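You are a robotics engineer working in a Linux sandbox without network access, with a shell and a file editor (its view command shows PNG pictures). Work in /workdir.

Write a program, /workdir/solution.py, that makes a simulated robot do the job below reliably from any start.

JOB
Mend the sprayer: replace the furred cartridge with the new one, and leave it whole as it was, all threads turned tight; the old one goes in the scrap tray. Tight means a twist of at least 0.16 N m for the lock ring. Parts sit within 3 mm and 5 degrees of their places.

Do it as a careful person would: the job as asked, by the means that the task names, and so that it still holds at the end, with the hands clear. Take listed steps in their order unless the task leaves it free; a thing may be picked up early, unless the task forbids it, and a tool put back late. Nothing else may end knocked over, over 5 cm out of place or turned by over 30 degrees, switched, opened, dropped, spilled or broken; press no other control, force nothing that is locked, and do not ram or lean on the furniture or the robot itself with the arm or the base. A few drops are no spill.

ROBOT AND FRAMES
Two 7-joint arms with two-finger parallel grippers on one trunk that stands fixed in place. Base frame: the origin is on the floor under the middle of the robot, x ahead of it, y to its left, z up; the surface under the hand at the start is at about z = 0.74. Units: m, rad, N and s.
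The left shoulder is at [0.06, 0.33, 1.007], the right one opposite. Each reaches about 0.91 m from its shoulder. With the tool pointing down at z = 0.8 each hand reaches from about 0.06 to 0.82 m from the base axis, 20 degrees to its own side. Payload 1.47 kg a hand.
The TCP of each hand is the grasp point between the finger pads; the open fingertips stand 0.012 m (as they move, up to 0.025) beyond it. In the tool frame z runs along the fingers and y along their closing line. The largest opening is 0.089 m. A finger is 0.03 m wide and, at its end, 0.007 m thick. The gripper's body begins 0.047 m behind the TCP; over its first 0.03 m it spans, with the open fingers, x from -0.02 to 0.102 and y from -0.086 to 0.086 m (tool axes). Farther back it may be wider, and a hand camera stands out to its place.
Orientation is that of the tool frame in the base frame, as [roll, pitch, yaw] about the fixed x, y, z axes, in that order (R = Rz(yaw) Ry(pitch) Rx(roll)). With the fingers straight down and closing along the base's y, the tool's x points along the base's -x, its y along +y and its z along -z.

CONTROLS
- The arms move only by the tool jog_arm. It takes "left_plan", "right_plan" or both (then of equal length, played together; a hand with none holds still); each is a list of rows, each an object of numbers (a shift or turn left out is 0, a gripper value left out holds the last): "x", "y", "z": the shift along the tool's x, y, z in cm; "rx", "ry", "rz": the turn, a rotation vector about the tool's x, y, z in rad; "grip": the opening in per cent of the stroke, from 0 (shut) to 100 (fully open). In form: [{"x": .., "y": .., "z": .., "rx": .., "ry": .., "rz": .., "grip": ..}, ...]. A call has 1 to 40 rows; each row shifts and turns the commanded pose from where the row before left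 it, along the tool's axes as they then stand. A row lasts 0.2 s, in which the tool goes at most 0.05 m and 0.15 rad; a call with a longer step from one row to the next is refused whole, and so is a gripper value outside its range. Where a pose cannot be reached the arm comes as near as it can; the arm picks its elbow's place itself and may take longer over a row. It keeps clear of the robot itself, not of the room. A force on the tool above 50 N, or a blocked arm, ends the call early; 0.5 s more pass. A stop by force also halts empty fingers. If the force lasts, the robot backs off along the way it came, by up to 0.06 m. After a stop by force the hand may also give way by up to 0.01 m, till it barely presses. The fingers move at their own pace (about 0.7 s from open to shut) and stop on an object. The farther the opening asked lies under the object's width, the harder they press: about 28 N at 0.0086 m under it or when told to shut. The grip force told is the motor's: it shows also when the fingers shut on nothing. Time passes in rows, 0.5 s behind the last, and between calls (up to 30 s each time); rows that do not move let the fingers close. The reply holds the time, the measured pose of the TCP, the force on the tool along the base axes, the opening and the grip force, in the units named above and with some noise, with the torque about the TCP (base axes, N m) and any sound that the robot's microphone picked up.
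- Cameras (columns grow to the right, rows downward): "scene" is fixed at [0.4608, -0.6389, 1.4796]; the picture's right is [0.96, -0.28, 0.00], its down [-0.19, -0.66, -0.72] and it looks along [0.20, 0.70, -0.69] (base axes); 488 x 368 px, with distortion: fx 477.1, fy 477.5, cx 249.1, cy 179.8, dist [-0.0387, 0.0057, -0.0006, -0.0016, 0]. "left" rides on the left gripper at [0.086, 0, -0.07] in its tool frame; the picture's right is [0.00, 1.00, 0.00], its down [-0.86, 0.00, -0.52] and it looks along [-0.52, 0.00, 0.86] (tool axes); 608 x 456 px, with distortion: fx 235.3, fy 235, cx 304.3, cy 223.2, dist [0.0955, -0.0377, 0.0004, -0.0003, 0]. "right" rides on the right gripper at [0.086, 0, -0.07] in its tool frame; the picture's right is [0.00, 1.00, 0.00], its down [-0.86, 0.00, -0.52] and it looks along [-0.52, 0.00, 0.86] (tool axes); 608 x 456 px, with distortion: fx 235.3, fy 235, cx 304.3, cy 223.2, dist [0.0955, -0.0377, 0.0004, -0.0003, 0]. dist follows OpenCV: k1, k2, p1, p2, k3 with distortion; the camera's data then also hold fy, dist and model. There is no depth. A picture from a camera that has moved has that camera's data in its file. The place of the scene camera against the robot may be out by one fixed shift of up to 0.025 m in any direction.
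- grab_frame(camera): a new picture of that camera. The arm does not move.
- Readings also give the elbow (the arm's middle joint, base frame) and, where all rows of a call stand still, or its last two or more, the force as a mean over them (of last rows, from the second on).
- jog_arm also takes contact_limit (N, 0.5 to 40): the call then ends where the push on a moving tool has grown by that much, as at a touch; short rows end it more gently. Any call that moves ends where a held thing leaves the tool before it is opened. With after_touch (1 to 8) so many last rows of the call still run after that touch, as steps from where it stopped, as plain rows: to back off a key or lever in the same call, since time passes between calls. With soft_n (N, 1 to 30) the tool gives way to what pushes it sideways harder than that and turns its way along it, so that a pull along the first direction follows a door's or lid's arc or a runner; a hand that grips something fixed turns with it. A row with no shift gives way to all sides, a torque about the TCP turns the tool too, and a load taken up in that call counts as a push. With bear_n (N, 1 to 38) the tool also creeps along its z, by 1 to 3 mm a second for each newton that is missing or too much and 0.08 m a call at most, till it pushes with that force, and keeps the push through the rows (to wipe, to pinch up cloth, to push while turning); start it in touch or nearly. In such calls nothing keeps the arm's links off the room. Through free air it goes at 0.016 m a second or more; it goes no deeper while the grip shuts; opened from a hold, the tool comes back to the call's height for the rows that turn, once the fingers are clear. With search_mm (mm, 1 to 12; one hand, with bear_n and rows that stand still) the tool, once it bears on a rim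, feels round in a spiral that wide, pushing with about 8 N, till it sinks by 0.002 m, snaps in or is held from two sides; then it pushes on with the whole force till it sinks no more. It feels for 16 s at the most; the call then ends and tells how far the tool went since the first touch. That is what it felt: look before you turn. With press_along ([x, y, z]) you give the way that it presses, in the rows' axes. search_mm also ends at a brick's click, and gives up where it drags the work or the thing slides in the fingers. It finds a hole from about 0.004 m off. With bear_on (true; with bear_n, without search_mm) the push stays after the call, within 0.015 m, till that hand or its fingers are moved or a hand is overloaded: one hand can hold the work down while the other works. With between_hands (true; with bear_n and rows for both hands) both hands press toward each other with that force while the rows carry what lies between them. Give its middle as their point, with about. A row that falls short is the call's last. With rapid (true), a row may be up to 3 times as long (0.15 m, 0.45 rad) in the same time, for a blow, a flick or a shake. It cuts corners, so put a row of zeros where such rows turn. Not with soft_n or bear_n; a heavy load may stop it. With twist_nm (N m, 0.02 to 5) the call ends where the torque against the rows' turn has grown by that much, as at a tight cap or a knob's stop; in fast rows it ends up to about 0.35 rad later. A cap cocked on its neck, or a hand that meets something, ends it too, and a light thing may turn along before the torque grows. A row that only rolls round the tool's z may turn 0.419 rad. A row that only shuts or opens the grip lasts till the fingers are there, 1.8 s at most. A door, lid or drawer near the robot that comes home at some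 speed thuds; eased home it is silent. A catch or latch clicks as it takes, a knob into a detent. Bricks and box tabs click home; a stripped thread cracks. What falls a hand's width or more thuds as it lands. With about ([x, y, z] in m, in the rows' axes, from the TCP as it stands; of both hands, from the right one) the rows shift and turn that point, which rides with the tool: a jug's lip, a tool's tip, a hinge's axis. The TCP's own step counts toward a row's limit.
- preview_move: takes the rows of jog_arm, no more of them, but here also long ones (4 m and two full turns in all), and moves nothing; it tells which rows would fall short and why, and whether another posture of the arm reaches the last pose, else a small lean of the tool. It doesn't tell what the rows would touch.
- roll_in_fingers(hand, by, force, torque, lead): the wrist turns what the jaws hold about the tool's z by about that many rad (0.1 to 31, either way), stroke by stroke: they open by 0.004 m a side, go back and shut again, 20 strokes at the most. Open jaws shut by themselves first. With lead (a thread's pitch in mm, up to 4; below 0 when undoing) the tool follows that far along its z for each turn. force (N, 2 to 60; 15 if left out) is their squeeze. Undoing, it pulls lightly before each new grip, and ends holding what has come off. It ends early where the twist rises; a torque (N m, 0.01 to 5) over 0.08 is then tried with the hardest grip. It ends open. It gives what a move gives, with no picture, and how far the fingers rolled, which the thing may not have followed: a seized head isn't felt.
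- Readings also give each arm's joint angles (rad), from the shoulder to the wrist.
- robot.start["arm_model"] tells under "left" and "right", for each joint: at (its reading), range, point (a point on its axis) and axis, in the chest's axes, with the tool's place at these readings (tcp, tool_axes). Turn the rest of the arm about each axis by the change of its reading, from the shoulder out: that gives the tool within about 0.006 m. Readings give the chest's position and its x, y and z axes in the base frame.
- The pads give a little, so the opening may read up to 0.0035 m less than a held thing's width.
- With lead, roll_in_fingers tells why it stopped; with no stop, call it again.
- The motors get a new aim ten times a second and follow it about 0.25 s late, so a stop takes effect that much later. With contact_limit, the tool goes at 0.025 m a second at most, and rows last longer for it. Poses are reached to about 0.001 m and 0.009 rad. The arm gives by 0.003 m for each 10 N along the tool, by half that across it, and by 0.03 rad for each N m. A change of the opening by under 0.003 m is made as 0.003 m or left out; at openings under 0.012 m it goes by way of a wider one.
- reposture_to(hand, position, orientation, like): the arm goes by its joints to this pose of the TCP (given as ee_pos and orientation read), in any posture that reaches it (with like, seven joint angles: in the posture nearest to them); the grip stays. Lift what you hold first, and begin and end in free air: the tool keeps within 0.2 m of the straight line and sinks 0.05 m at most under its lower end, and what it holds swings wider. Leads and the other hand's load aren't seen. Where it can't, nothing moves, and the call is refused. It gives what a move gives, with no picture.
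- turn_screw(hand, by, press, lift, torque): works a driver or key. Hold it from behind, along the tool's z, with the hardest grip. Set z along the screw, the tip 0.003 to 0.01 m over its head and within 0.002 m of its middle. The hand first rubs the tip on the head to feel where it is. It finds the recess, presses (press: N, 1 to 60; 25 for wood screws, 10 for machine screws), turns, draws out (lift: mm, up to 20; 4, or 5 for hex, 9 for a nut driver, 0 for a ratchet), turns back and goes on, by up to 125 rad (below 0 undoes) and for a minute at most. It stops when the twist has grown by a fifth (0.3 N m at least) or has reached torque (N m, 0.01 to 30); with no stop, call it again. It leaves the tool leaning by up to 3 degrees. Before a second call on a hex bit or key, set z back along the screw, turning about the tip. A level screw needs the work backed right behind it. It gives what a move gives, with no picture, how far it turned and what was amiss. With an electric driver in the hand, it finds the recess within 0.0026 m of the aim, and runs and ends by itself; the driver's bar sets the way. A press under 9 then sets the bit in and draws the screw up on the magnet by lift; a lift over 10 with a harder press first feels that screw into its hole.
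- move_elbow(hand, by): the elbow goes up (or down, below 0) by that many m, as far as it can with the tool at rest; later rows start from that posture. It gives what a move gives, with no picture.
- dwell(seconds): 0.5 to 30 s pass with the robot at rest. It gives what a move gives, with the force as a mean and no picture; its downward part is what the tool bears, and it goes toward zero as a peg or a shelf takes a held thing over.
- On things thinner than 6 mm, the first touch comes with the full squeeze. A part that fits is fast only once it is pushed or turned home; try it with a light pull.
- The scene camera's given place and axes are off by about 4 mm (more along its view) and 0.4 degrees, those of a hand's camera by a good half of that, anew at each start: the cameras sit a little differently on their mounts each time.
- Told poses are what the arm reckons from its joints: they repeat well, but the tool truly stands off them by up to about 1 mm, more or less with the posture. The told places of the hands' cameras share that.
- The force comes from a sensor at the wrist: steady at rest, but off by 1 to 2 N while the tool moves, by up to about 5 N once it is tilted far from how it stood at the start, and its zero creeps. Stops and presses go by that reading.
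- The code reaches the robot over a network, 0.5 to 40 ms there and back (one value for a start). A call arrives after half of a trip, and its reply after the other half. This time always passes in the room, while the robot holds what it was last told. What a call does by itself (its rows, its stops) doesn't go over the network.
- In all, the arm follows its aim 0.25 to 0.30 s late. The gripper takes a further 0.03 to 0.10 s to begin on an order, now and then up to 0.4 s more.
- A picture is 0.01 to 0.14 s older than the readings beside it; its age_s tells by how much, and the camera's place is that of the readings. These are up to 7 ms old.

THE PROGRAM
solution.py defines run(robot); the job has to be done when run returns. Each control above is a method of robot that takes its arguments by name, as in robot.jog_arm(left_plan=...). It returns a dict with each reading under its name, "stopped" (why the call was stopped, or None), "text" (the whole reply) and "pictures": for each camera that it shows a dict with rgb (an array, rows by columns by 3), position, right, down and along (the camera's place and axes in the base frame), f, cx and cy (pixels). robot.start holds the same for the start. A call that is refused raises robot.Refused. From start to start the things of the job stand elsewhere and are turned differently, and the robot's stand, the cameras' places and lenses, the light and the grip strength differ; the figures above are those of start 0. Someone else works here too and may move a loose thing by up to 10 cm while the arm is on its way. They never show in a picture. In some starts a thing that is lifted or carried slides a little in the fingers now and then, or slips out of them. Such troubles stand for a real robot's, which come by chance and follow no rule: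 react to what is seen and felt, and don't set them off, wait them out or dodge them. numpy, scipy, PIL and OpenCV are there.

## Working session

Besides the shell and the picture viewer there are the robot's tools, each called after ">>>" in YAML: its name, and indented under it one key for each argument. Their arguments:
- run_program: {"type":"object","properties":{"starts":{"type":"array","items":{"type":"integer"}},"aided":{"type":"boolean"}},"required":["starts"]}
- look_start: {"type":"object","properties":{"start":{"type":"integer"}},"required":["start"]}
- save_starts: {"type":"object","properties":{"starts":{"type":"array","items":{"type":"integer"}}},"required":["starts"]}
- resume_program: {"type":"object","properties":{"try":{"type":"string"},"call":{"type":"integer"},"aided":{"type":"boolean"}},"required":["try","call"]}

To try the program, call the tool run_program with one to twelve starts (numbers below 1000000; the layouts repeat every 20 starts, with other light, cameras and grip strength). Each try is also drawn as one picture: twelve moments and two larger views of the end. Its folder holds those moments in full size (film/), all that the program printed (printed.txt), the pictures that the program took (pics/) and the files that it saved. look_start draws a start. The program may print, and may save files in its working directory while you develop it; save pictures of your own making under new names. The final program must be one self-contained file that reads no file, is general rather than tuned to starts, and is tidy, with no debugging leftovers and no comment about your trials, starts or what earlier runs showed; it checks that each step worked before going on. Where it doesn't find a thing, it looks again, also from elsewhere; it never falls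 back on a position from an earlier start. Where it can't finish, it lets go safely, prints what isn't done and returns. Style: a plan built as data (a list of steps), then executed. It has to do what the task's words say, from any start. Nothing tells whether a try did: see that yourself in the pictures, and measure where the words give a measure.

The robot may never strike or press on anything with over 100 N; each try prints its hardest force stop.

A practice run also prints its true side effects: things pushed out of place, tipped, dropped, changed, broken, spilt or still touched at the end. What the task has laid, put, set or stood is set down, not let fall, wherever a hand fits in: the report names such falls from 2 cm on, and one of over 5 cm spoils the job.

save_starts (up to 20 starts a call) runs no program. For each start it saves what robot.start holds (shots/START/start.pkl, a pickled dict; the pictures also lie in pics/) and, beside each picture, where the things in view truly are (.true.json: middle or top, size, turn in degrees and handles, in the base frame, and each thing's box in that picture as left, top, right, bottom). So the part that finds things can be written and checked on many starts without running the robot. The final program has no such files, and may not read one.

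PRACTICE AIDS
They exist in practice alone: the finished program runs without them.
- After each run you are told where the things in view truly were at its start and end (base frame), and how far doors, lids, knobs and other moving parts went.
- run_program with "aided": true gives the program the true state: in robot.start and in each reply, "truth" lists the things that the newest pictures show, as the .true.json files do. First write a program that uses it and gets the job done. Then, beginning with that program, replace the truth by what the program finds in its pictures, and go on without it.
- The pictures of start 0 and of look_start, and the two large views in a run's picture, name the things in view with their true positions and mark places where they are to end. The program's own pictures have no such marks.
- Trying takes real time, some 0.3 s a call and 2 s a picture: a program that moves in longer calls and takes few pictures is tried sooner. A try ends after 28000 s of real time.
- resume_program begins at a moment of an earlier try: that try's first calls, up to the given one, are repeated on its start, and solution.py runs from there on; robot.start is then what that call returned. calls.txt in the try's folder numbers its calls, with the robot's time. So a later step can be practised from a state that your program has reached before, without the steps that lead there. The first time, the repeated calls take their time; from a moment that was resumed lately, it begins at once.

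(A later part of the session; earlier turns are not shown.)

```bash
cd /workdir && cat src/b_vision.py
```

```text
# ------------------------------------------------------------------------------------ seeing

def sample(image, pixels):
    """Interpolated values of image at an array of (column, row) positions."""
    flat = pixels.reshape(-1, 2).astype(np.float32)
    padded = np.pad(flat, ((0, -len(flat) % 1024), (0, 0))).reshape(-1, 1024, 2)
    values = cv2.remap(image, padded, None, cv2.INTER_LINEAR)
    tail = image.shape[2:]
    return values.reshape(-1, *tail)[:len(flat)].reshape(*pixels.shape[:-1], *tail)


class View:
    """A picture with its camera.  mount corrects the camera's told shift and turn."""

    def __init__(self, picture, mount):
        self.picture, self.mount = picture, mount
        self.rgb = cv2.GaussianBlur(picture["rgb"].astype(np.float32), (0, 0), 0.7)
        self.clear = np.ones(self.rgb.shape[:2], np.float32)
        self.maps = {}

    def camera(self):
        axes = np.array([self.picture[key] for key in ("right", "down", "along")]).T
        return self.picture["position"] + axes @ self.mount[:3], axes @ turn(self.mount[3:])

    def project(self, points):
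        eye, axes = self.camera()
        local = (points - eye) @ axes
        depth = np.maximum(local[..., 2], 1e-3)
        x, y = local[..., 0] / depth, local[..., 1] / depth
        r2 = np.minimum(x * x + y * y, 2.6)
        lens = self.picture
        k1, k2, p1, p2, _ = lens["dist"]
        radial = 1 + k1 * r2 + k2 * r2 * r2
        u = x * radial + 2 * p1 * x * y + p2 * (r2 + 2 * x * x)
        v = y * radial + p1 * (r2 + 2 * y * y) + 2 * p2 * x * y
        return np.stack([u * lens["f"] + lens["cx"], v * lens["fy"] + lens["cy"]], -1)

    def across(self, points, tangents):
        """The pixels of points on an edge, and the edge's normals there."""
        pixels = self.project(points)
        along = unit(self.project(points + 1e-4 * tangents) - pixels)
        return pixels, along[..., ::-1] * [1, -1]

    def scale(self, point):
        """Pixels per metre at point."""
        return self.picture["f"] / np.linalg.norm(point - self.camera()[0])

    def edges(self, blur):
        """The squared contrast of edges, as a vector of twice their direction."""
        if blur not in self.maps:
            tone = cv2.GaussianBlur(np.log(self.rgb + 25), (0, 0), blur)
            gy, gx = np.gradient(tone, axis=(0, 1))
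            both = np.dstack([(gx * gx - gy * gy).mean(2), (2 * gx * gy).mean(2)])
            self.maps[blur] = both * (blur * blur + 1.0)
        return self.maps[blur]

    def busy(self):
        """The contrast of edges of any direction, from 0 to 1."""
        if "busy" not in self.maps:
            self.maps["busy"] = np.tanh(np.sqrt(np.linalg.norm(self.edges(1.0), axis=2)) / 0.08)
        return self.maps["busy"]

    def at(self, image, points):
        """The values of image where it shows these points; 0 where they are hidden."""
        return sample(image * self.clear, self.project(points))

    def likeness(self, colour):
        """How well each pixel fits colour, from 0 to 1; the picture's median counts as grey."""
        if colour not in self.maps:
            rgb = self.rgb / np.median(self.rgb[:300:4, ::4], axis=(0, 1))
            tint = (rgb[..., ::2] - rgb[..., 1:2]) / (rgb.max(2, keepdims=True) + 0.1)
            if colour in (CHROME, BLACK):
                fit = np.exp(-(np.linalg.norm(tint, axis=2) / 0.2) ** 4)
                light = rgb.mean(2)
                fit *= np.clip((0.8 - light if colour == BLACK else light - 0.2) / 0.25, 0, 1)
            else:
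                share = tint @ colour / np.dot(colour, colour)
                off = np.linalg.norm(tint - share[..., None] * colour, axis=2)
                fit = np.clip(share / 0.3 - 1, 0, 1)
                if colour == FUR:
                    fit = np.maximum(fit, np.clip(share / 0.3 + 0.5, 0, 1) * self.busy())
                fit *= np.exp(-(off / 0.12) ** 4)
            self.maps[colour] = fit.astype(np.float32)
        return self.maps[colour]


EDGE, RIM, DOT, PLAIN, PAINT = range(5)


def outline(part, centres, axes, eye, spacing):
    """The part's circles and sides for many poses: points, tangents, which are seen, and roles."""
    toward = eye - centres
    rise = (toward * axes).sum(-1, keepdims=True)
    radial = toward - rise * axes
    away = np.linalg.norm(radial, axis=-1, keepdims=True) + 1e-9
    spacing = spacing * part.radius
    pieces = []
    for kind, r, h in part.circles:
        r, h = r / 1000, h / 1000 - part.height / 2
        count = max(8, round(2 * np.pi * r / spacing * {"dots": 2, "wall": 0.6}.get(kind, 1)))
        angle = np.arange(count) * 2 * np.pi / count + 0 * away
        facing = np.cos(angle) * away > r * (1.6 if kind == "wall" else 1)
        beyond = (rise - h) * np.sign(h) > 0.3 * away
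        seen = {"end": facing | beyond, "rim": facing ^ beyond, "step": facing, "wall": facing}.get(kind, beyond)
        role = {"rim": RIM, "dots": DOT, "plain": PLAIN, "wall": PAINT, "face": PAINT}.get(kind, EDGE)
        pieces.append(np.broadcast_arrays(angle, r, h, seen, role, False))
    for r, low, high in np.reshape(part.sides, (-1, 3)) / 1000:
        count = max(2, round((high - low) / spacing))
        h = np.tile(low + (np.arange(count) + 0.5) / count * (high - low) - part.height / 2, 2)
        angle = np.arccos(np.minimum(r / away, 1)) * np.repeat([-1, 1], count)
        pieces.append(np.broadcast_arrays(angle, r, h, away > 2 * r, EDGE, True))
    angle, r, h, seen, role, straight = (np.hstack(column) for column in zip(*pieces))
    u = unit(radial)[:, None]
    w = axes[:, None]
    v = np.cross(w, u)
    cos, sin = np.cos(angle)[..., None], np.sin(angle)[..., None]
    points = centres[:, None] + h[..., None] * w + r[..., None] * (cos * u + sin * v)
    return points, np.where(straight[..., None], w, cos * v - sin * u), seen, role[0]


def rate(part, view, centres, axes, blur_m):
    """How well the picture shows the part in each of these poses, from 0 to 1."""
    if len(centres) > 2000:
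        return np.hstack([rate(part, view, centres[i:i + 2000], axes[i:i + 2000], blur_m)
                          for i in range(0, len(centres), 2000)])
    blur = float(np.clip(round(2 * blur_m * view.scale(centres[0])) / 2, 0.5, 4))
    points, tangents, seen, role = outline(part, centres, axes, view.camera()[0], 0.3)
    pixels, normals = view.across(points, tangents)
    clear = sample(view.clear, pixels)
    edges = sample(view.edges(blur), pixels)
    nx, ny = normals[..., 0], normals[..., 1]
    contrast = np.sqrt(np.maximum(edges[..., 0] * (nx * nx - ny * ny) + edges[..., 1] * 2 * nx * ny, 0))

    def mean(values, *roles):
        used = seen & np.isin(role, roles)
        return (values * clear * used).sum(1) / (used.sum(1) + 1e-9)

    likeness, busy = view.likeness(part.colour), sample(view.busy(), pixels)
    # A rim can't be where the part's colour goes on to both sides of it.
    aside = 0.003 * view.scale(centres[0]) * normals
    inside = (role == RIM) * np.minimum(sample(likeness, pixels + aside), sample(likeness, pixels - aside))
    shape = mean(np.tanh(contrast / 0.08) * (1 - inside), EDGE, RIM)
    pattern = 1 - 0.6 * (mean(1 - busy, DOT) + mean(busy, PLAIN))
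    return shape * pattern * (0.2 + 0.8 * mean(sample(likeness, pixels), PAINT))


def match(part, view, centre, axis, reach):
    """For points of the outline, the nearest edge or dot within reach pixels across it."""
    points, tangents, seen, role = outline(part, centre[None], axis[None], view.camera()[0], 0.1)
    used = seen[0] & (role <= DOT)
    points = points[0, used]
    pixels, normals = view.across(points, tangents[0, used])
    steps = np.arange(-6, 6.01, 0.125)
    line = sample(view.rgb, pixels[:, None] + steps[:, None] * normals[:, None])
    grey = line.mean(2)
    slope = np.linalg.norm(np.roll(line, -6, 1) - np.roll(line, 6, 1), axis=2)
    ridge = grey - np.maximum(np.roll(grey, -20, 1), np.roll(grey, 20, 1))
    response = np.where((role[used] == DOT)[:, None], 2 * ridge, slope) / (grey.mean(1)[:, None] + 25)
    peak = (response >= np.roll(response, 1, 1)) & (response >= np.roll(response, -1, 1))
    response = np.maximum(response, 0) * peak * (abs(steps) <= reach)
    best = (np.tanh(response / 0.5) * np.exp(-0.5 * (steps / reach) ** 2)).argmax(1)
    weights = np.clip((response[np.arange(len(best)), best] - 0.06) / 0.25, 0, 1)
    return points, pixels + steps[best][:, None] * normals, normals, weights * sample(view.clear, pixels)


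def refine(part, views, centre, axis, slack, x=np.zeros(6)):
    """Robust least squares on matched edges.

    slack is the doubt in the guess along x, y, z and in its lean; x is where to begin, in slacks.
    """
    prior = np.r_[slack[:3], [slack[3]] * 3]

    def posed(x):
        return centre + (x * prior)[:3], turn((x * prior)[3:]) @ axis

    for reach in (2.5, 2, 1.5, 1.5):
        middle = posed(x)[0]
        matches = [match(part, view, *posed(x), reach) for view in views]

        def misfit(step):
            shift, spin = middle + step[:3], turn(step[3:])
            return np.hstack([((view.project(shift + (points - middle) @ spin.T) - found) * normals).sum(1)
                              for view, (points, found, normals, _) in zip(views, matches)])

        start = misfit(np.zeros(6))
        slopes = np.stack([(misfit(1e-5 * d) - start) / 1e-5 for d in np.eye(6)], 1) * prior
        weights = 0.3 * np.hstack([m[3] for m in matches])
        step = np.zeros(6)
        for _ in range(6):
            w = weights / (1 + ((start + slopes @ step) / (0.35 * reach)) ** 2)
            step = np.linalg.solve(slopes.T @ (slopes * w[:, None]) + np.eye(6), -slopes.T @ (w * start) - x)
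        x = x + step
    middle, direction = posed(x)
    return Pose(middle, direction, np.mean([rate(part, view, middle[None], direction[None], 0) for view in views]))


def polish(part, views, centre, axis, slack):
    """The best pose near a guess: a narrowing random search, then the edge fit."""
    random = np.random.default_rng(0)
    prior = np.r_[slack[:3], [slack[3]] * 3]
    x, spread = np.zeros(6), np.ones(6)
    for blur_m in (0.0012, 0.001, 0.0008, 0.0005, 0.0003):
        trials = x + spread * random.standard_normal((400, 6))
        trials[0] = x
        centres, axes = centre + (trials * prior)[:, :3], turn((trials * prior)[:, 3:]) @ axis
        scores = np.mean([rate(part, view, centres, axes, blur_m) for view in views], 0)
        best = trials[np.argsort(0.006 * (trials ** 2).sum(1) - scores)[:12]]
        x, spread = best[0], 0.7 * best.std(0) + 0.2 * spread
    return refine(part, views, centre, axis, slack, x)


def rests(part, directions, floor=TABLE + 0.002):
    """The ways in which a part may rest on a floor, as (height of its middle, axis)."""
    standing = [(floor + part.height / 2, axis) for axis in ([UP] if part.two_way else [UP, -UP])]
    angles = np.arange(0, np.pi if part.two_way else 2 * np.pi, np.pi / directions)
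    return standing + [(floor + part.radius, axis) for axis in level(angles)]


def detect(part, views, spots, ways):
    """Likely poses of a part over spots, given ways to rest as (height of its middle, axis)."""
    found = []
    for height, axis in ways:
        centres = spots.reshape(-1, 3) * [1, 1, 0] + UP * height
        axes = np.broadcast_to(axis, centres.shape)
        scores = np.mean([rate(part, view, centres, axes, 0.0016) for view in views], 0)
        found.append(Pose(centres[scores.argmax()], axis, scores.max()))
    found.sort(key=score_of, reverse=True)
    poses = []
    for upright, count, slack in ((True, 2, 0.005), (False, 2, 0.1)):
        guesses = [pose for pose in found if bool(pose.axis[2]) == upright][:count]
        poses += [polish(part, views, pose.centre, pose.axis, (0.002, 0.002, 0.003, slack)) for pose in guesses]
    # A pose that leans has to explain the pictures clearly better than one that doesn't.
    for guess in found[:2]:
        askew = polish(part, views, guess.centre, guess.axis, (0.003, 0.003, 0.004, 0.2))
        if abs(lean(askew.axis) - lean(guess.axis)) > 0.17:
            poses.append(askew._replace(score=askew.score - 0.06))
    return poses


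def likely_spots(part, views, spots, ways, count):
    """The spots where pictures from afar look most like the part, best first."""
    maps = np.zeros((len(views) + 1, len(spots)))
    for view, scores in zip(views, maps):
        size = 0.7 * part.radius * view.scale(at(spots.mean(0), TABLE))
        hint = cv2.GaussianBlur(view.likeness(part.colour) * view.busy() * view.clear, (0, 0), size)
        chosen = np.argsort(-view.at(hint, spots + UP * ways[0][0]))[:2000]
        for height, axis in ways:
            centres = spots[chosen] + UP * height
            rated = rate(part, view, centres, np.broadcast_to(axis, centres.shape), 0.002)
            scores[chosen] = np.maximum(scores[chosen], rated)
    scores = np.sort(maps, 0)[-2:].mean(0)
    for _ in range(count):
        best = scores.argmax()
        if scores[best] < 0.12:
            return
        yield spots[best]
        scores[apart(spots, spots[best]) < 0.035] = 0


def patch(views, colour, centre, reach):
    """The points of the largest patch of that colour at centre's height."""
    points = grid(centre, reach, 0.004)
    mask = np.max([view.at(view.likeness(colour), points) for view in views], 0) > 0.5
    count, labels = cv2.connectedComponents(cv2.dilate(mask.astype(np.uint8), np.ones((5, 5))))
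    sizes = np.bincount(labels[mask], minlength=count)
    return points[mask & (labels == sizes.argmax())]


def rectangle(points):
    """The corners of the smallest rectangle round points, seen from above."""
    return cv2.boxPoints(cv2.minAreaRect(points[:, :2].astype(np.float32) * 1000)).astype(float) / 1000


def clutter(views, spots, radius):
    """How far from bare the table is within radius of each spot of a grid with 5 mm steps."""
    bare = np.max([view.at(1 - view.busy(), spots) for view in views], 0)
    disc = cv2.getStructuringElement(cv2.MORPH_ELLIPSE, (2 * round(radius / 0.005) + 1,) * 2)
    return cv2.dilate(cv2.blur(1 - bare, (3, 3)), disc)
```

```bash
cd /workdir && cat src/c_hand.py
```

```text
# ------------------------------------------------------------------------------------ moving

DOWN = np.diag([-1.0, 1.0, -1.0])
STROKE = 0.0887           # the fingers' full opening
HIGH = TABLE + 0.15       # an empty hand travels and looks at this height
MAX_ROLL = 2.2            # the wrist's range to either side, with a reserve
MAX_TILT = 1.05           # tilted further, the wrist comes too near the table
MIN_TILT = -0.52          # tilted further the other way, the camera does
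AT_EASE = [0.0, -0.6, 0.0, 2.5, 0.0, 1.3, 0.0]     # joint angles far from their ends

# What a hand holds: the part, with its middle and axis in the tool's frame.
Load = namedtuple("Load", "part centre axis")


class Trouble(Exception):
    """Something went amiss that a new look and another try may put right."""


class GiveUp(Exception):
    """The job can't be finished."""


def wrap(angle):
    return (angle + np.pi) % (2 * np.pi) - np.pi


def orientation(heading, tilt):
    """Fingers down and the camera toward heading; tilt swings the fingers that way too."""
    return turn(UP * (heading + np.pi)) @ turn([0, tilt, 0]) @ DOWN


def finger_length(opening):
    """How far the fingertips stand beyond the TCP."""
    return np.interp(opening, [0.02, 0.034, 0.048, 0.059, STROKE], [0.025, 0.0245, 0.0228, 0.0215, 0.012])


def finger_points(opening, side):
    """The corners of one finger and its linkage in the tool's frame."""
    half, tip = opening / 2, finger_length(opening)
    rows = ((tip, half), (tip, half + 0.008), (0, half + 0.015), (-0.02, half), (-0.025, half + 0.035))
    return np.array([(x, side * y, z) for z, y in rows for x in (-0.015, 0, 0.015)])


def hand_points(opening, load=None):
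    """Points on the underside of the gripper, and of what it holds, in the tool's frame."""
    body = [(x, y, -0.047) for x in np.linspace(-0.02, 0.102, 7) for y in np.linspace(-0.086, 0.086, 9)]
    circle = level(np.arange(12) * np.pi / 6)
    points = [finger_points(opening, -1), finger_points(opening, 1), body]
    points += [0.05 * circle - UP * back for back in (0.1, 0.15, 0.2)]
    if load:
        rim = load.part.radius * unit(np.cross(load.axis, circle + [0.01, 0.01, 0.3]))
        points += [load.centre + end * load.part.height * load.axis + rim for end in (-0.5, 0.5)]
    return np.vstack(points)


class Hand:
    """One arm: its readings, the pose that it was last told, its camera and its load."""

    def __init__(self, robot, side):
        self.robot, self.side = robot, side
        model = robot.start["arm_model"][side]
        self.shoulder = np.add(robot.start["chest position"], model["point"][0])
        self.roll_sign = -np.sign(np.dot(model["axis"][6], model["tool_axes"][2]))
        self.home = at(self.shoulder + [0.3, 0.12 * np.sign(self.shoulder[1]), 0], TABLE + 0.26)
        self.mount = np.zeros(6)
        self.load = None
        self.asked = STROKE
        self.read(robot.start)
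        self.aim = self.position, self.rotation

    def read(self, reply):
        def reading(name):
            return np.array(reply[f"{self.side}_{name}"], float)

        self.position = reading("ee_pos")
        self.rotation = Rotation.from_euler("xyz", reading("orientation")).as_matrix()
        self.width = float(reading("width"))
        self.twist = reading("ft_torque")[2]
        self.joints = reading("joint angles")
        self.roll = self.roll_sign * self.joints[6]

    def heading(self, point):
        return np.arctan2(point[1] - self.shoulder[1], point[0] - self.shoulder[0])

    def stance(self, point, tilt=0.0, roll=0.0):
        """The orientation at point with the camera on the far side, or swung round from there."""
        return orientation(self.heading(point) + roll, tilt)

    def reaches(self, point, rotation):
        """Whether the wrist stays within the arm's length, and the hand off the other one's home."""
        wrist = rotation.T @ (point - self.shoulder) - 0.247 * UP
        length = np.hypot(np.hypot(wrist[0], wrist[1]) - 0.076, wrist[2])
        return 0.2 < length < 0.634 and apart(point, self.home * [1, -1, 1]) > 0.25

    def tilt_for(self, point):
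        """The least tilt with which the hand gets to point, or infinity."""
        return next((tilt for tilt in np.arange(8) * 0.1 if self.reaches(point, self.stance(point, tilt))), np.inf)

    def jog(self, rows, **options):
        reply = self.robot.jog_arm(**{self.side + "_plan": rows}, **options)
        self.read(reply)
        return reply

    def line(self, point, rotation, step):
        """Poses from the present aim to this one, turning the way that the wrist's range allows."""
        start, first = self.aim
        yaw = np.arctan2(rotation[1, 1], rotation[0, 1]) - np.arctan2(first[1, 1], first[0, 1])
        roll = self.roll - self.heading(point) + self.heading(start)
        yaw = wrap(roll + yaw) - roll
        rest = Rotation.from_matrix(first.T @ turn(-UP * yaw) @ rotation).as_rotvec()
        count = max(1, np.linalg.norm(point - start) / step, (abs(yaw) + np.linalg.norm(rest)) / 0.14)
        return [(start + (point - start) * t, turn(UP * yaw * t) @ first @ turn(rest * t))
                for t in np.linspace(0, 1, int(np.ceil(count)) + 1)]

    def follow(self, poses, **options):
        """Play poses that begin at the present aim.  Tells whether a touch or a twist stopped them."""
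        rows = []
        for (a, before), (b, after) in zip(poses, poses[1:]):
            step = [*(100 * before.T @ (b - a)), *Rotation.from_matrix(before.T @ after).as_rotvec()]
            rows.append(dict(zip(("x", "y", "z", "rx", "ry", "rz"), map(float, step))))
        for i in range(0, len(rows), 40):
            reply = self.jog(rows[i:i + 40], **options)
            short = "out of reach" in reply["text"]
            if reply["stopped"] or short:
                break
        point, rotation = poses[-1]
        slipped = "left the tool" in (reply["stopped"] or "")
        if slipped:
            self.jog([{"z": 0.0}] * 3)
        if reply["stopped"] or short:
            self.aim = self.position, self.rotation
        elif options:
            self.aim = point, rotation
        else:
            # The rows are relative, so the measured pose keeps the reckoned aim from drifting.
            miss = self.position - point
            twist = Rotation.from_matrix(self.rotation @ rotation.T).as_rotvec()
            self.aim = (point + miss * (1 if np.linalg.norm(miss) > 0.002 else 0.3),
                        turn(twist * (1 if np.linalg.norm(twist) > 0.012 else 0.2)) @ rotation)
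        if self.load and self.width < self.asked + 0.003:
            part, self.load = self.load.part, None
            raise Trouble(f"the {part.name} slipped out of the fingers")
        if short or slipped or (reply["stopped"] and not options):
            raise Trouble(f"the {self.side} hand didn't get there: {reply['stopped'] or 'out of reach'}")
        return bool(reply["stopped"])

    def move(self, point, rotation=None, step=0.035):
        self.follow(self.line(point, self.aim[1] if rotation is None else rotation, step))

    def settle(self, point, rotation=None):
        """Move, and make good what is left over."""
        rotation = self.aim[1] if rotation is None else rotation
        for _ in range(3):
            self.move(point, rotation, 0.02)
            if np.linalg.norm(self.position - point) < 0.0007:
                return

    def feel(self, height, force):
        """Go slowly up or down to height.  Tells whether something resisted with that force."""
        point, rotation = self.aim
        return self.follow(self.line(at(point, height), rotation, 0.003), contact_limit=force)

    def feel_round(self):
        """Bearing down lightly, feel in a small spiral for the way in."""
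        down = (self.rotation.T @ -UP).tolist()
        self.jog([{"z": 0.0}] * 3, bear_n=8, search_mm=4, press_along=down)
        self.aim = self.position, self.rotation

    def rise(self, height=HIGH):
        """Go straight up, and away from the end of the wrist's range."""
        point, rotation = self.aim
        if point[2] < height - 0.003:
            self.move(at(point, height), turn(UP * (np.clip(self.roll, -2.7, 2.7) - self.roll)) @ rotation, 0.025)

    def travel(self, point, rotation):
        """Go to a pose over the top of everything."""
        self.rise()
        if point[2] < HIGH:
            self.move(at(point, HIGH), rotation)
        self.move(point, rotation)

    def swing(self, point, rotation):
        """Go through free air to a pose high over the table, in the easiest posture."""
        self.rise()
        here = self.aim[0]
        if here[2] < TABLE + 0.24:
            self.move(at(here - max(apart(here, self.shoulder) - 0.65, 0) * level(self.heading(here)), TABLE + 0.25))
        angles = Rotation.from_matrix(rotation).as_euler("xyz")
        try:
            self.read(self.robot.reposture_to(
                hand=self.side, position=point.tolist(), orientation=angles.tolist(), like=AT_EASE))
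            self.aim = self.position, self.rotation
        except self.robot.Refused:
            self.move(point, rotation)

    def rest(self):
        self.swing(self.home, self.stance(self.home))

    def grip(self, opening):
        self.asked = min(opening, STROKE)
        self.jog([{"grip": float(100 * self.asked / STROKE)}])

    def release(self, opening):
        self.load = None
        self.grip(opening)
        if np.linalg.norm(self.position - self.aim[0]) > 0.002:
            self.aim = self.position, self.rotation

    def look(self):
        """A new picture, in which the fingers and the gripper's body are marked as hiding the view."""
        view = View(self.robot.grab_frame(camera=self.side)["pictures"][self.side], self.mount)
        if not self.load:
            body = np.array([(x, y, -0.047) for x in (-0.02, 0.045) for y in (-0.086, 0.086)])
            for solid in (finger_points(self.width, -1), finger_points(self.width, 1), body):
                pixels = view.project(self.position + solid @ self.rotation.T)
                pixels = np.vstack([pixels, [[pixels[-1, 0], len(view.clear)], [pixels[-3, 0], len(view.clear)]]])
                cv2.fillConvexPoly(view.clear, cv2.convexHull(pixels.astype(np.int32)), 0)
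            view.clear = cv2.erode(view.clear, np.ones((9, 9)))
        return view

    def look_round(self, spot):
        """Three views of spot: from straight above it, from one side, and with the fingers over it."""
        if abs(self.joints[:6:2]).max() > 2:
            self.rest()
        rotation = self.stance(spot, min(self.tilt_for(at(spot, HIGH)), 0.7))
        if self.width < 0.075:
            self.rise()
            self.grip(STROKE)
        views = []
        for back, aside in ((0.075, 0), (0.04, 0.08), (0, 0)):
            heading = self.heading(spot)
            point = spot - back * level(heading) + aside * np.sign(self.shoulder[1]) * level(heading + np.pi / 2)
            self.travel(at(point, HIGH), rotation)
            views.append(self.look())
        return views

    def held_pose(self):
        return self.position + self.rotation @ self.load.centre, self.rotation @ self.load.axis

    def check_load(self, slide=0.004):
        """Measure anew where the part sits in the fingers, given how far it may have slid down."""
        part, view = self.load.part, self.look()
        centre, axis = self.held_pose()
        drops = np.arange(-0.004, slide, 0.001)
        centres = centre - UP * drops[:, None]
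        scores = rate(part, view, centres, np.broadcast_to(axis, centres.shape), 0.0008) - 3 * abs(drops)
        pose = polish(part, [view], centres[scores.argmax()], axis, (0.0005, 0.0005, 0.002, 0.015))
        self.load = Load(part, self.rotation.T @ (pose.centre - self.position), self.rotation.T @ pose.axis)
        return pose.score
```

```bash
cd /workdir && sed -n 1,350p src/d_job.py
```

```text
# ----------------------------------------------------------------------------------- the job

STACK = (NEW, SWIRL, ROSE, LOCK, BUMPER)     # the head, from the inside out
SURE = 0.45                                  # the least score of a part that counts as seen
PITCH, THREAD = 0.002, 0.005                 # the lock ring's thread: pitch and length
WALL = 0.009                                 # what the fingers read with the bumper's wall between them
HOPELESS = 5                                 # the least cost of a grip that would run into something
TIGHT = 0.25                                 # N m; the job asks for 0.16 at least
# Where a hand looks over the table from: ahead of its shoulder, inward of it, and its tilt.
LOOKOUTS = ((0.40, 0.20, 0.6), (0.26, 0.20, 0.35), (0.42, -0.06, 0.5))

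# The sprayer's handle, bracket and lever as columns: along and across its plate, radius, height.
SPRAYER = ([(along, 0.0, 0.013, 0.05) for along in np.arange(0.03, 0.15, 0.012)]
           + [(0.05, across, 0.012, 0.053) for across in (-0.012, 0.012)]
           + [(along, -0.033, 0.005, 0.04) for along in np.arange(0.04, 0.135, 0.008)])

Grip = namedtuple("Grip", "cost hand point rotation tilt roll opening width")


def slant(part, axis):
    """The tilt of the hand that would stand a part upright, given its axis in the tool's frame."""
    angle = np.arctan2(axis[0], -axis[2])
    return wrap(2 * (angle - 0.3)) / 2 + 0.3 if part.two_way else angle


def overhang(part, angle):
    """How much of a slant is past the hand's tilt, as a share of what the part rights by itself."""
    return abs(angle - np.clip(angle, MIN_TILT, MAX_TILT)) / (0.6 * np.arctan2(2 * part.radius, part.height))


class Job:
    """What is known of the scene, and the steps of the plan."""

    def __init__(self, robot):
        self.hands = [Hand(robot, "left"), Hand(robot, "right")]
        self.hand = self.hands[0]  # the hand that is out over the table
        self.worker = None        # the hand that works on the head, fingers straight down
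        self.axis = {}            # the head's axis as each hand reckons it
        self.head = None
        self.places = {}          # where each part was last seen
        self.fitted = {OLD, SWIRL, ROSE, LOCK, BUMPER}
        self.overview, self.close_up = [], []
        self.sprayer = []         # the columns that stand for its handle
        self.tray = None          # the scrap tray's corners
        self.blocked = []         # columns where a finger came down on something
        self.tried = []           # the grips of this step so far
        self.misses = []          # where the fingers didn't find the part of this step
        self.shaken = False       # whether trouble may have undone the step before
        self.snapped = False      # whether the bumper was heard to go home

    # Looking

    def use(self, hand):
        if hand is not self.hand:
            self.hand.rest()
        self.hand = hand
        return hand

    def nearest_hand(self, spot):
        """The hand that is best placed to look at spot."""
        return min(self.hands, key=lambda hand: hand.tilt_for(at(spot, HIGH)) - 0.25 * (hand is self.worker)
                   - 0.05 * (hand is self.hand))

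    def look_over(self, lookouts):
        views = []
        for hand in sorted(self.hands, key=lambda hand: hand is not self.hand):
            self.use(hand).rise()
            hand.grip(0.0)
            for ahead, inward, tilt in lookouts:
                point = at(hand.shoulder + [ahead, -inward * np.sign(hand.shoulder[1]), 0], TABLE + 0.3)
                hand.travel(point, hand.stance(point, tilt))
                views.append(hand.look())
            hand.grip(STROKE)
        return views

    def table(self):
        """The spots of the table that a hand can get to."""
        spots = grid(np.array([0.55, 0.0, 0.0]), 0.7, 0.005).reshape(-1, 3)
        reach = np.min([apart(spots, hand.shoulder) for hand in self.hands], 0)
        back = 0.9 if self.head is None else self.head[0] + 0.19
        return spots[(0.16 < reach) & (reach < 0.8) & (0.15 < spots[:, 0]) & (spots[:, 0] < back)]

    def vacant(self, part, spots):
        """Those of spots where the part could lie: not in the place of the head or of another part."""
        taken = [self.head] + [place for other, place in self.places.items() if other is not part]
        return spots[apart(spots[..., None, :], taken).min(-1) > 0.012 + part.radius]

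    def inspect(self, part, spot, hand=None, closer=True):
        """Look closely at spot.  The part's pose if it is there, else None."""
        hand = self.use(hand or self.nearest_hand(spot))
        views = self.close_up = hand.look_round(spot)
        poses = []
        searches = [(self.vacant(part, grid(spot, 0.036, 0.003)), rests(part, 12))]
        if apart(spot, self.head) < 0.05:
            axis, seated, top = self.axis[hand], part.seat + part.height / 2, self.top(part)
            pose = polish(part, views, at(axis, seated + 0.001), UP, (0.0007, 0.0007, 0.004, 0.02))
            poses.append(pose._replace(score=pose.score + 0.05))
            stuck = [(height, UP) for height in np.arange(seated + 0.005, top + part.height / 2, 0.005)]
            searches.append((grid(axis, 0.021, 0.003), stuck + rests(part, 8, top)))

        def credit(pose):
            return pose.score - 0.1 * sum(np.linalg.norm(pose.centre - missed) < 0.008 for missed in self.misses)

        if not poses or credit(poses[0]) < 0.75:
            poses += [pose for spots, ways in searches if spots.size for pose in detect(part, views, spots, ways)]
        pose = max(poses, key=credit, default=None)
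        if not pose or credit(pose) < SURE:
            return None
        if part.two_way and pose.axis[2] < 0:
            pose = pose._replace(axis=-pose.axis)
        self.places[part] = pose.centre
        if apart(pose.centre, spot) > 0.015 and closer:
            return self.inspect(part, pose.centre, hand, False)
        return pose

    def find(self, part):
        """The part's pose: where it was, else on the head, else wherever a search turns it up."""
        spot = self.places.pop(part, self.head)
        pose = self.inspect(part, spot)
        if not pose and apart(spot, self.head) >= 0.05:
            pose = self.inspect(part, self.head)
        views = []
        for lookouts in (LOOKOUTS[:1], LOOKOUTS[1:]):
            if not pose:
                views += self.look_over(lookouts)
                spots = likely_spots(part, views, self.vacant(part, self.table()), rests(part, 4), 3 * len(lookouts))
                pose = next(filter(None, (self.inspect(part, spot) for spot in spots)), None)
        if not pose:
            raise GiveUp(f"the {part.name} is nowhere to be seen")
        if not self.on_head(pose):
            self.fitted.discard(part)
        return pose

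    def find_tray(self):
        """The middle of the scrap tray, from a look straight down on it."""
        for lookouts in ((), LOOKOUTS[:1], LOOKOUTS):
            if lookouts:
                red = patch(self.look_over(lookouts), RED, at(self.head, TABLE + 0.02), 0.55)
                self.tray = rectangle(red) if len(red) > 150 else None
            if self.tray is not None:
                spot = at(self.tray.mean(0), HIGH)
                views = self.use(self.nearest_hand(spot)).look_round(spot)
                red = patch(views[:1], RED, at(spot, TABLE + 0.028), 0.2)
                if len(red) > 400:
                    self.tray = rectangle(red)
                    return at(self.tray.mean(0), TABLE)
        raise GiveUp("the scrap tray is nowhere to be seen")

    def on_head(self, pose):
        return apart(pose.centre, self.head) < 0.03 and pose.centre[2] > TABLE + 0.06

    def proud(self, part, pose):
        """How far the part stands over its seat; infinite unless it sits straight on the head."""
        straight = apart(pose.centre, self.axis[self.hand]) < 0.003 and lean(pose.axis) < 0.08
        return pose.centre[2] - part.height / 2 - part.seat if straight and self.on_head(pose) else np.inf

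    # Room to move

    def top(self, but=None):
        """The height of the head as it now stands."""
        return max(part.seat + part.height for part in self.fitted - {but} | {BORE})

    def obstacles(self, but):
        """What stands on the table, as columns: x, y, radius and height."""
        radius = max(part.radius for part in self.fitted | {BORE})
        columns = [(*self.head[:2], radius, self.top()), *self.sprayer, *self.blocked]
        if self.tray is not None:
            columns += [(*(a + (b - a) * t), 0.005, TABLE + 0.03)
                        for a, b in zip(self.tray, np.roll(self.tray, 1, 0)) for t in np.arange(16) / 16]
        for part, place in self.places.items():
            if part is not but and part not in self.fitted:
                size = max(part.radius, part.height / 2)
                columns.append((*place[:2], size, place[2] + size))
        return np.array(columns)

    @staticmethod
    def headroom(points, columns, margin):
        """The least height of points over the columns that they come within margin of."""
        over = apart(points[:, None], columns) < columns[:, 2] + margin
        return np.where(over, points[:, 2:] - columns[:, 3], 1.0).min()

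    def free_spot(self, tilt, roll, within):
        """A bare spot near the head where the hand can set down its load, and the orientation there."""
        hand = self.hand
        columns = self.obstacles(hand.load.part)
        spots = grid(at(self.head, TABLE), 0.45, 0.005)
        cost = apart(spots, self.head) + clutter(self.overview, spots, 0.05 + 0.03 * (abs(tilt) > 0.4))
        cost += 0.5 * (apart(spots, hand.shoulder) > within)
        spots = spots[::2, ::2].reshape(-1, 3)[np.argsort(cost[::2, ::2].ravel())[:3000]]
        roomy = np.all(apart(spots[:, None], columns) > columns[:, 2] + 0.055, 1)
        points = hand_points(min(hand.width + 0.025, STROKE), hand.load)
        for spot in spots[roomy & (0.27 < spots[:, 0]) & (spots[:, 0] < self.head[0] + 0.02)]:
            for swung in (0, -0.5, 0.5) if tilt else (roll,):
                rotation = hand.stance(spot, tilt, swung)
                placed = points @ rotation.T
                point = spot - at(rotation @ hand.load.centre, placed[:, 2].min())
                stances = ((hand, rotation), (self.worker, self.worker.stance(point)))
                if (all(arm.reaches(at(point, z), turned) for arm, turned in stances for z in (point[2], HIGH))
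                        and self.headroom(point + placed, columns, 0.012) > 0.005):
                    return spot, rotation
        if tilt:
            return self.free_spot(0.0, roll, 0.5)
        raise GiveUp(f"there is no room to set down the {hand.load.part.name}")

    # Handling

    def holds(self, hand, part, pose):
        """The ways of closing on the part, as (cost, TCP, heading, tilt, width between the fingers)."""
        centre, on_side = pose.centre, abs(pose.axis[2]) < 0.7
        by_wall = part is BUMPER and not on_side and not self.on_head(pose)
        across = WALL if by_wall else 2 * part.radius
        foot = centre[2] - (part.radius if on_side else part.height / 2)
        if on_side:
            along = np.arctan2(pose.axis[1], pose.axis[0])
            ways = [(0, along + side * np.pi, across, 0) for side in (0, 1)]
            ways += [(1 + 20 * abs(shift), along + side * np.pi, part.height, shift)
                     for side in (-0.5, 0.5) for shift in (-0.014, -0.008, 0, 0.008, 0.014)]
        else:
            ways = [(0, hand.heading(centre) + step * 0.32, across, 0) for step in range(-8, 9)]
        for cost, heading, width, shift in ways:
            for tilt in (MIN_TILT, MIN_TILT / 2, 0, 0.1, 0.2, 0.3, 0.4, 0.5) + ((0.8, MAX_TILT) if on_side else ()):
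                rotation = orientation(heading, tilt)
                if by_wall:
                    point = at(centre + 0.025 * rotation[:, 1], foot + part.height + 0.0155)
                elif lean(pose.axis) < 0.5:
                    point = at(centre, foot + part.hold + 0.01 * abs(tilt))
                else:
                    tip = finger_length(width)
                    low = foot + 0.002 + tip * np.cos(tilt) + 0.015 * abs(np.sin(tilt))
                    back = max((low - centre[2]) / np.cos(tilt), tip - 0.009)
                    point = centre - back * rotation[:, 2] + shift * level(heading)
                yield cost, point, heading, tilt, width

    def edges_round(self, part, pose):
        """Where the last view from above shows edges, but for the part's own and the flat plate's."""
        view = self.close_up[0]
        harmless = (view.likeness(DARK_GREEN) > 0.5).astype(np.uint8)
        shape = outline(part, pose.centre[None], pose.axis[None], view.camera()[0], 0.1)[0][0]
        cv2.fillConvexPoly(harmless, cv2.convexHull(view.project(shape).astype(np.int32)), 1)
        return (view.busy() > 0.75) * np.float32(1 - cv2.dilate(harmless, np.ones((7, 7))))

    def hindrance(self, grip, columns, edges, length):
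        """A cost for what stands where the gripper would be, or shows within length of the fingers' way."""
        room = self.headroom(grip.point + hand_points(grip.opening) @ grip.rotation.T, columns, 0.003)
        closing = grip.rotation[:, 1]
        across = np.outer([-1, 1], np.linspace(grip.width / 2 - 0.002, grip.opening / 2 + 0.009, 9)).ravel()
        swept = np.outer(across, closing) + np.outer(np.linspace(-length, length, 19), np.cross(UP, closing))[:, None]
        swept += at(grip.point + 0.015 * grip.rotation[:, 2], TABLE + 0.01)
        share = sample(edges, self.close_up[0].project(swept)).mean()
        return (room < 0.002) * (HOPELESS - 50 * room) + 4 * np.tanh(600 * length * share)

    def grips(self, hand, part, pose, goal):
        """The grips that this hand can reach, and bring to goal if there is one."""
        columns, edges = self.obstacles(part), self.edges_round(part, pose)
        for cost, point, heading, tilt, width in self.holds(hand, part, pose):
            rotation, roll = orientation(heading, tilt), wrap(heading - hand.heading(point))
            ends = [(point, rotation), (at(point, HIGH), rotation)]
            if goal is not None:
                ends.append((at(goal, HIGH), hand.stance(goal, tilt, roll)))
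            if abs(roll) > MAX_ROLL + 0.4 or not all(hand.reaches(*end) for end in ends):
                continue
            crosswise = abs(pose.axis[2]) < 0.7 and width != part.height
            if crosswise and goal is None:
                cost += 0.3 * abs(tilt) + min(overhang(part, slant(part, rotation.T @ pose.axis)), 1.5)
            else:
                cost += 2 * abs(tilt) + (tilt < 0)
            cost += 0.2 * abs(roll) + (abs(roll) > MAX_ROLL) + 0.3 * (hand is not self.worker)
            cost += 1.5 * sum(tried.hand is hand and apart(tried.point, point) < 0.008
                              and np.linalg.norm(tried.rotation - rotation) < 0.4 for tried in self.tried)
            length = 0.04 if crosswise else 0.018     # a rim that hugs a lying part shows only past its ends
            for narrow, gap in enumerate((0.015 if width == WALL else 0.022, 0.01)):
                grip = Grip(cost + 0.5 * narrow, hand, point, rotation, tilt, roll, min(width + gap, STROKE), width)
                if not self.on_head(pose):
                    grip = grip._replace(cost=grip.cost + self.hindrance(grip, columns, edges, length))
                yield grip

    def best_grip(self, part, pose, goal=None, hands=None):
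        """The cheapest grip.  One that is to serve as far as a goal has to be free of obstacles."""
        grips = [grip for hand in hands or self.hands for grip in self.grips(hand, part, pose, goal)
                 if goal is None or grip.cost < HOPELESS]
        return min(grips, key=lambda grip: grip.cost, default=None)

    def pick(self, part, pose, grip, goal=None):
        """Take the part and see how it sits in the fingers.  Gives the grip, or None if the part is fast."""
        hand = grip.hand
        if hand is not self.hand:
            pose = self.inspect(part, pose.centre, hand)
            grip = pose and self.best_grip(part, pose, goal, [hand])
            if not grip:
                raise Trouble(f"the {hand.side} hand can't take the {part.name}")
        self.tried.append(grip)
        on_head, point = self.on_head(pose), grip.point
        hand.travel(at(point, max(HIGH, point[2] + 0.02)), grip.rotation)
        hand.grip(grip.opening)
        clear = pose.centre[2] + max(part.radius, part.height / 2) + 0.03
        hand.settle(at(point, min(clear, hand.aim[0][2])), grip.rotation)
        if hand.feel(point[2], 6) or hand.position[2] > point[2] + 0.0025:
            point = at(point, hand.position[2] + 0.002)
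            if point[2] > grip.point[2] + 0.007:
                if not on_head:
                    tips = [finger_points(grip.opening, side)[:6] @ hand.rotation.T + hand.position for side in (-1, 1)]
                    self.blocked += [(*tip.mean(0)[:2], 0.004, tip[:, 2].min() + 0.002) for tip in tips]
                raise Trouble(f"the fingers came down on something by the {part.name}")
        hand.settle(point, grip.rotation)
        hand.grip(grip.width - 0.01 if part is BUMPER and on_head else 0.0)
        give = 0.045 if part is BUMPER and grip.width != WALL else 0.005
        if not grip.width - give < hand.width < grip.width + (0.005 if on_head else 0.0012):
            hand.release(grip.opening)
            self.misses.append(pose.centre)
            raise Trouble(f"the fingers missed the {part.name}")
        centre = hand.rotation.T @ (pose.centre - hand.position)
        centre[1] = (grip.rotation.T @ (pose.centre - grip.point))[1]
        hand.load = Load(part, centre, hand.rotation.T @ pose.axis)
        hand.check_load()
        if on_head:
            if hand.feel(hand.position[2] + 0.014, 35 if part is BUMPER else 10):
                hand.move(point)
                hand.release(grip.opening)
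                return None
            self.fitted.discard(part)
        return grip

    def carry(self, spot, rotation):
        """Bring the load over spot, no higher than what lies in the way calls for."""
        hand = self.hand
        part = hand.load.part
        points, columns = hand_points(hand.width, hand.load), self.obstacles(part)
        poses = hand.line(spot - rotation @ hand.load.centre, rotation, 0.015)
        heights = []
        for point, turned in poses:
            placed = at(point, 0) + points @ turned.T
            heights.append(max(TABLE + 0.04 - placed[:, 2].min(), 0.016 - self.headroom(placed, columns, 0.015)))
        steps = np.arange(len(poses))
        heights = np.max(np.array(heights) - 0.02 * abs(steps[:, None] - steps), 1)
        try:
            hand.move(at(hand.aim[0], heights[0]), step=0.015)
            hand.follow([hand.aim] + [(at(point, z), turned) for (point, turned), z in zip(poses[1:], heights[1:])])
        finally:
            self.places[part] = hand.position

    def set_down(self, spot, rotation):
        """Carry the load to spot, lower it till it touches, and let go."""
        hand = self.hand
        load = hand.load
        self.carry(spot, rotation)
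        self.places[load.part] = at(spot, TABLE + load.part.height / 2)
        hand.feel(TABLE - 0.005 - (hand_points(hand.width, load) @ rotation.T)[:, 2].min(), 4)
        hand.release(hand.width + 0.022)
        hand.rise()
```

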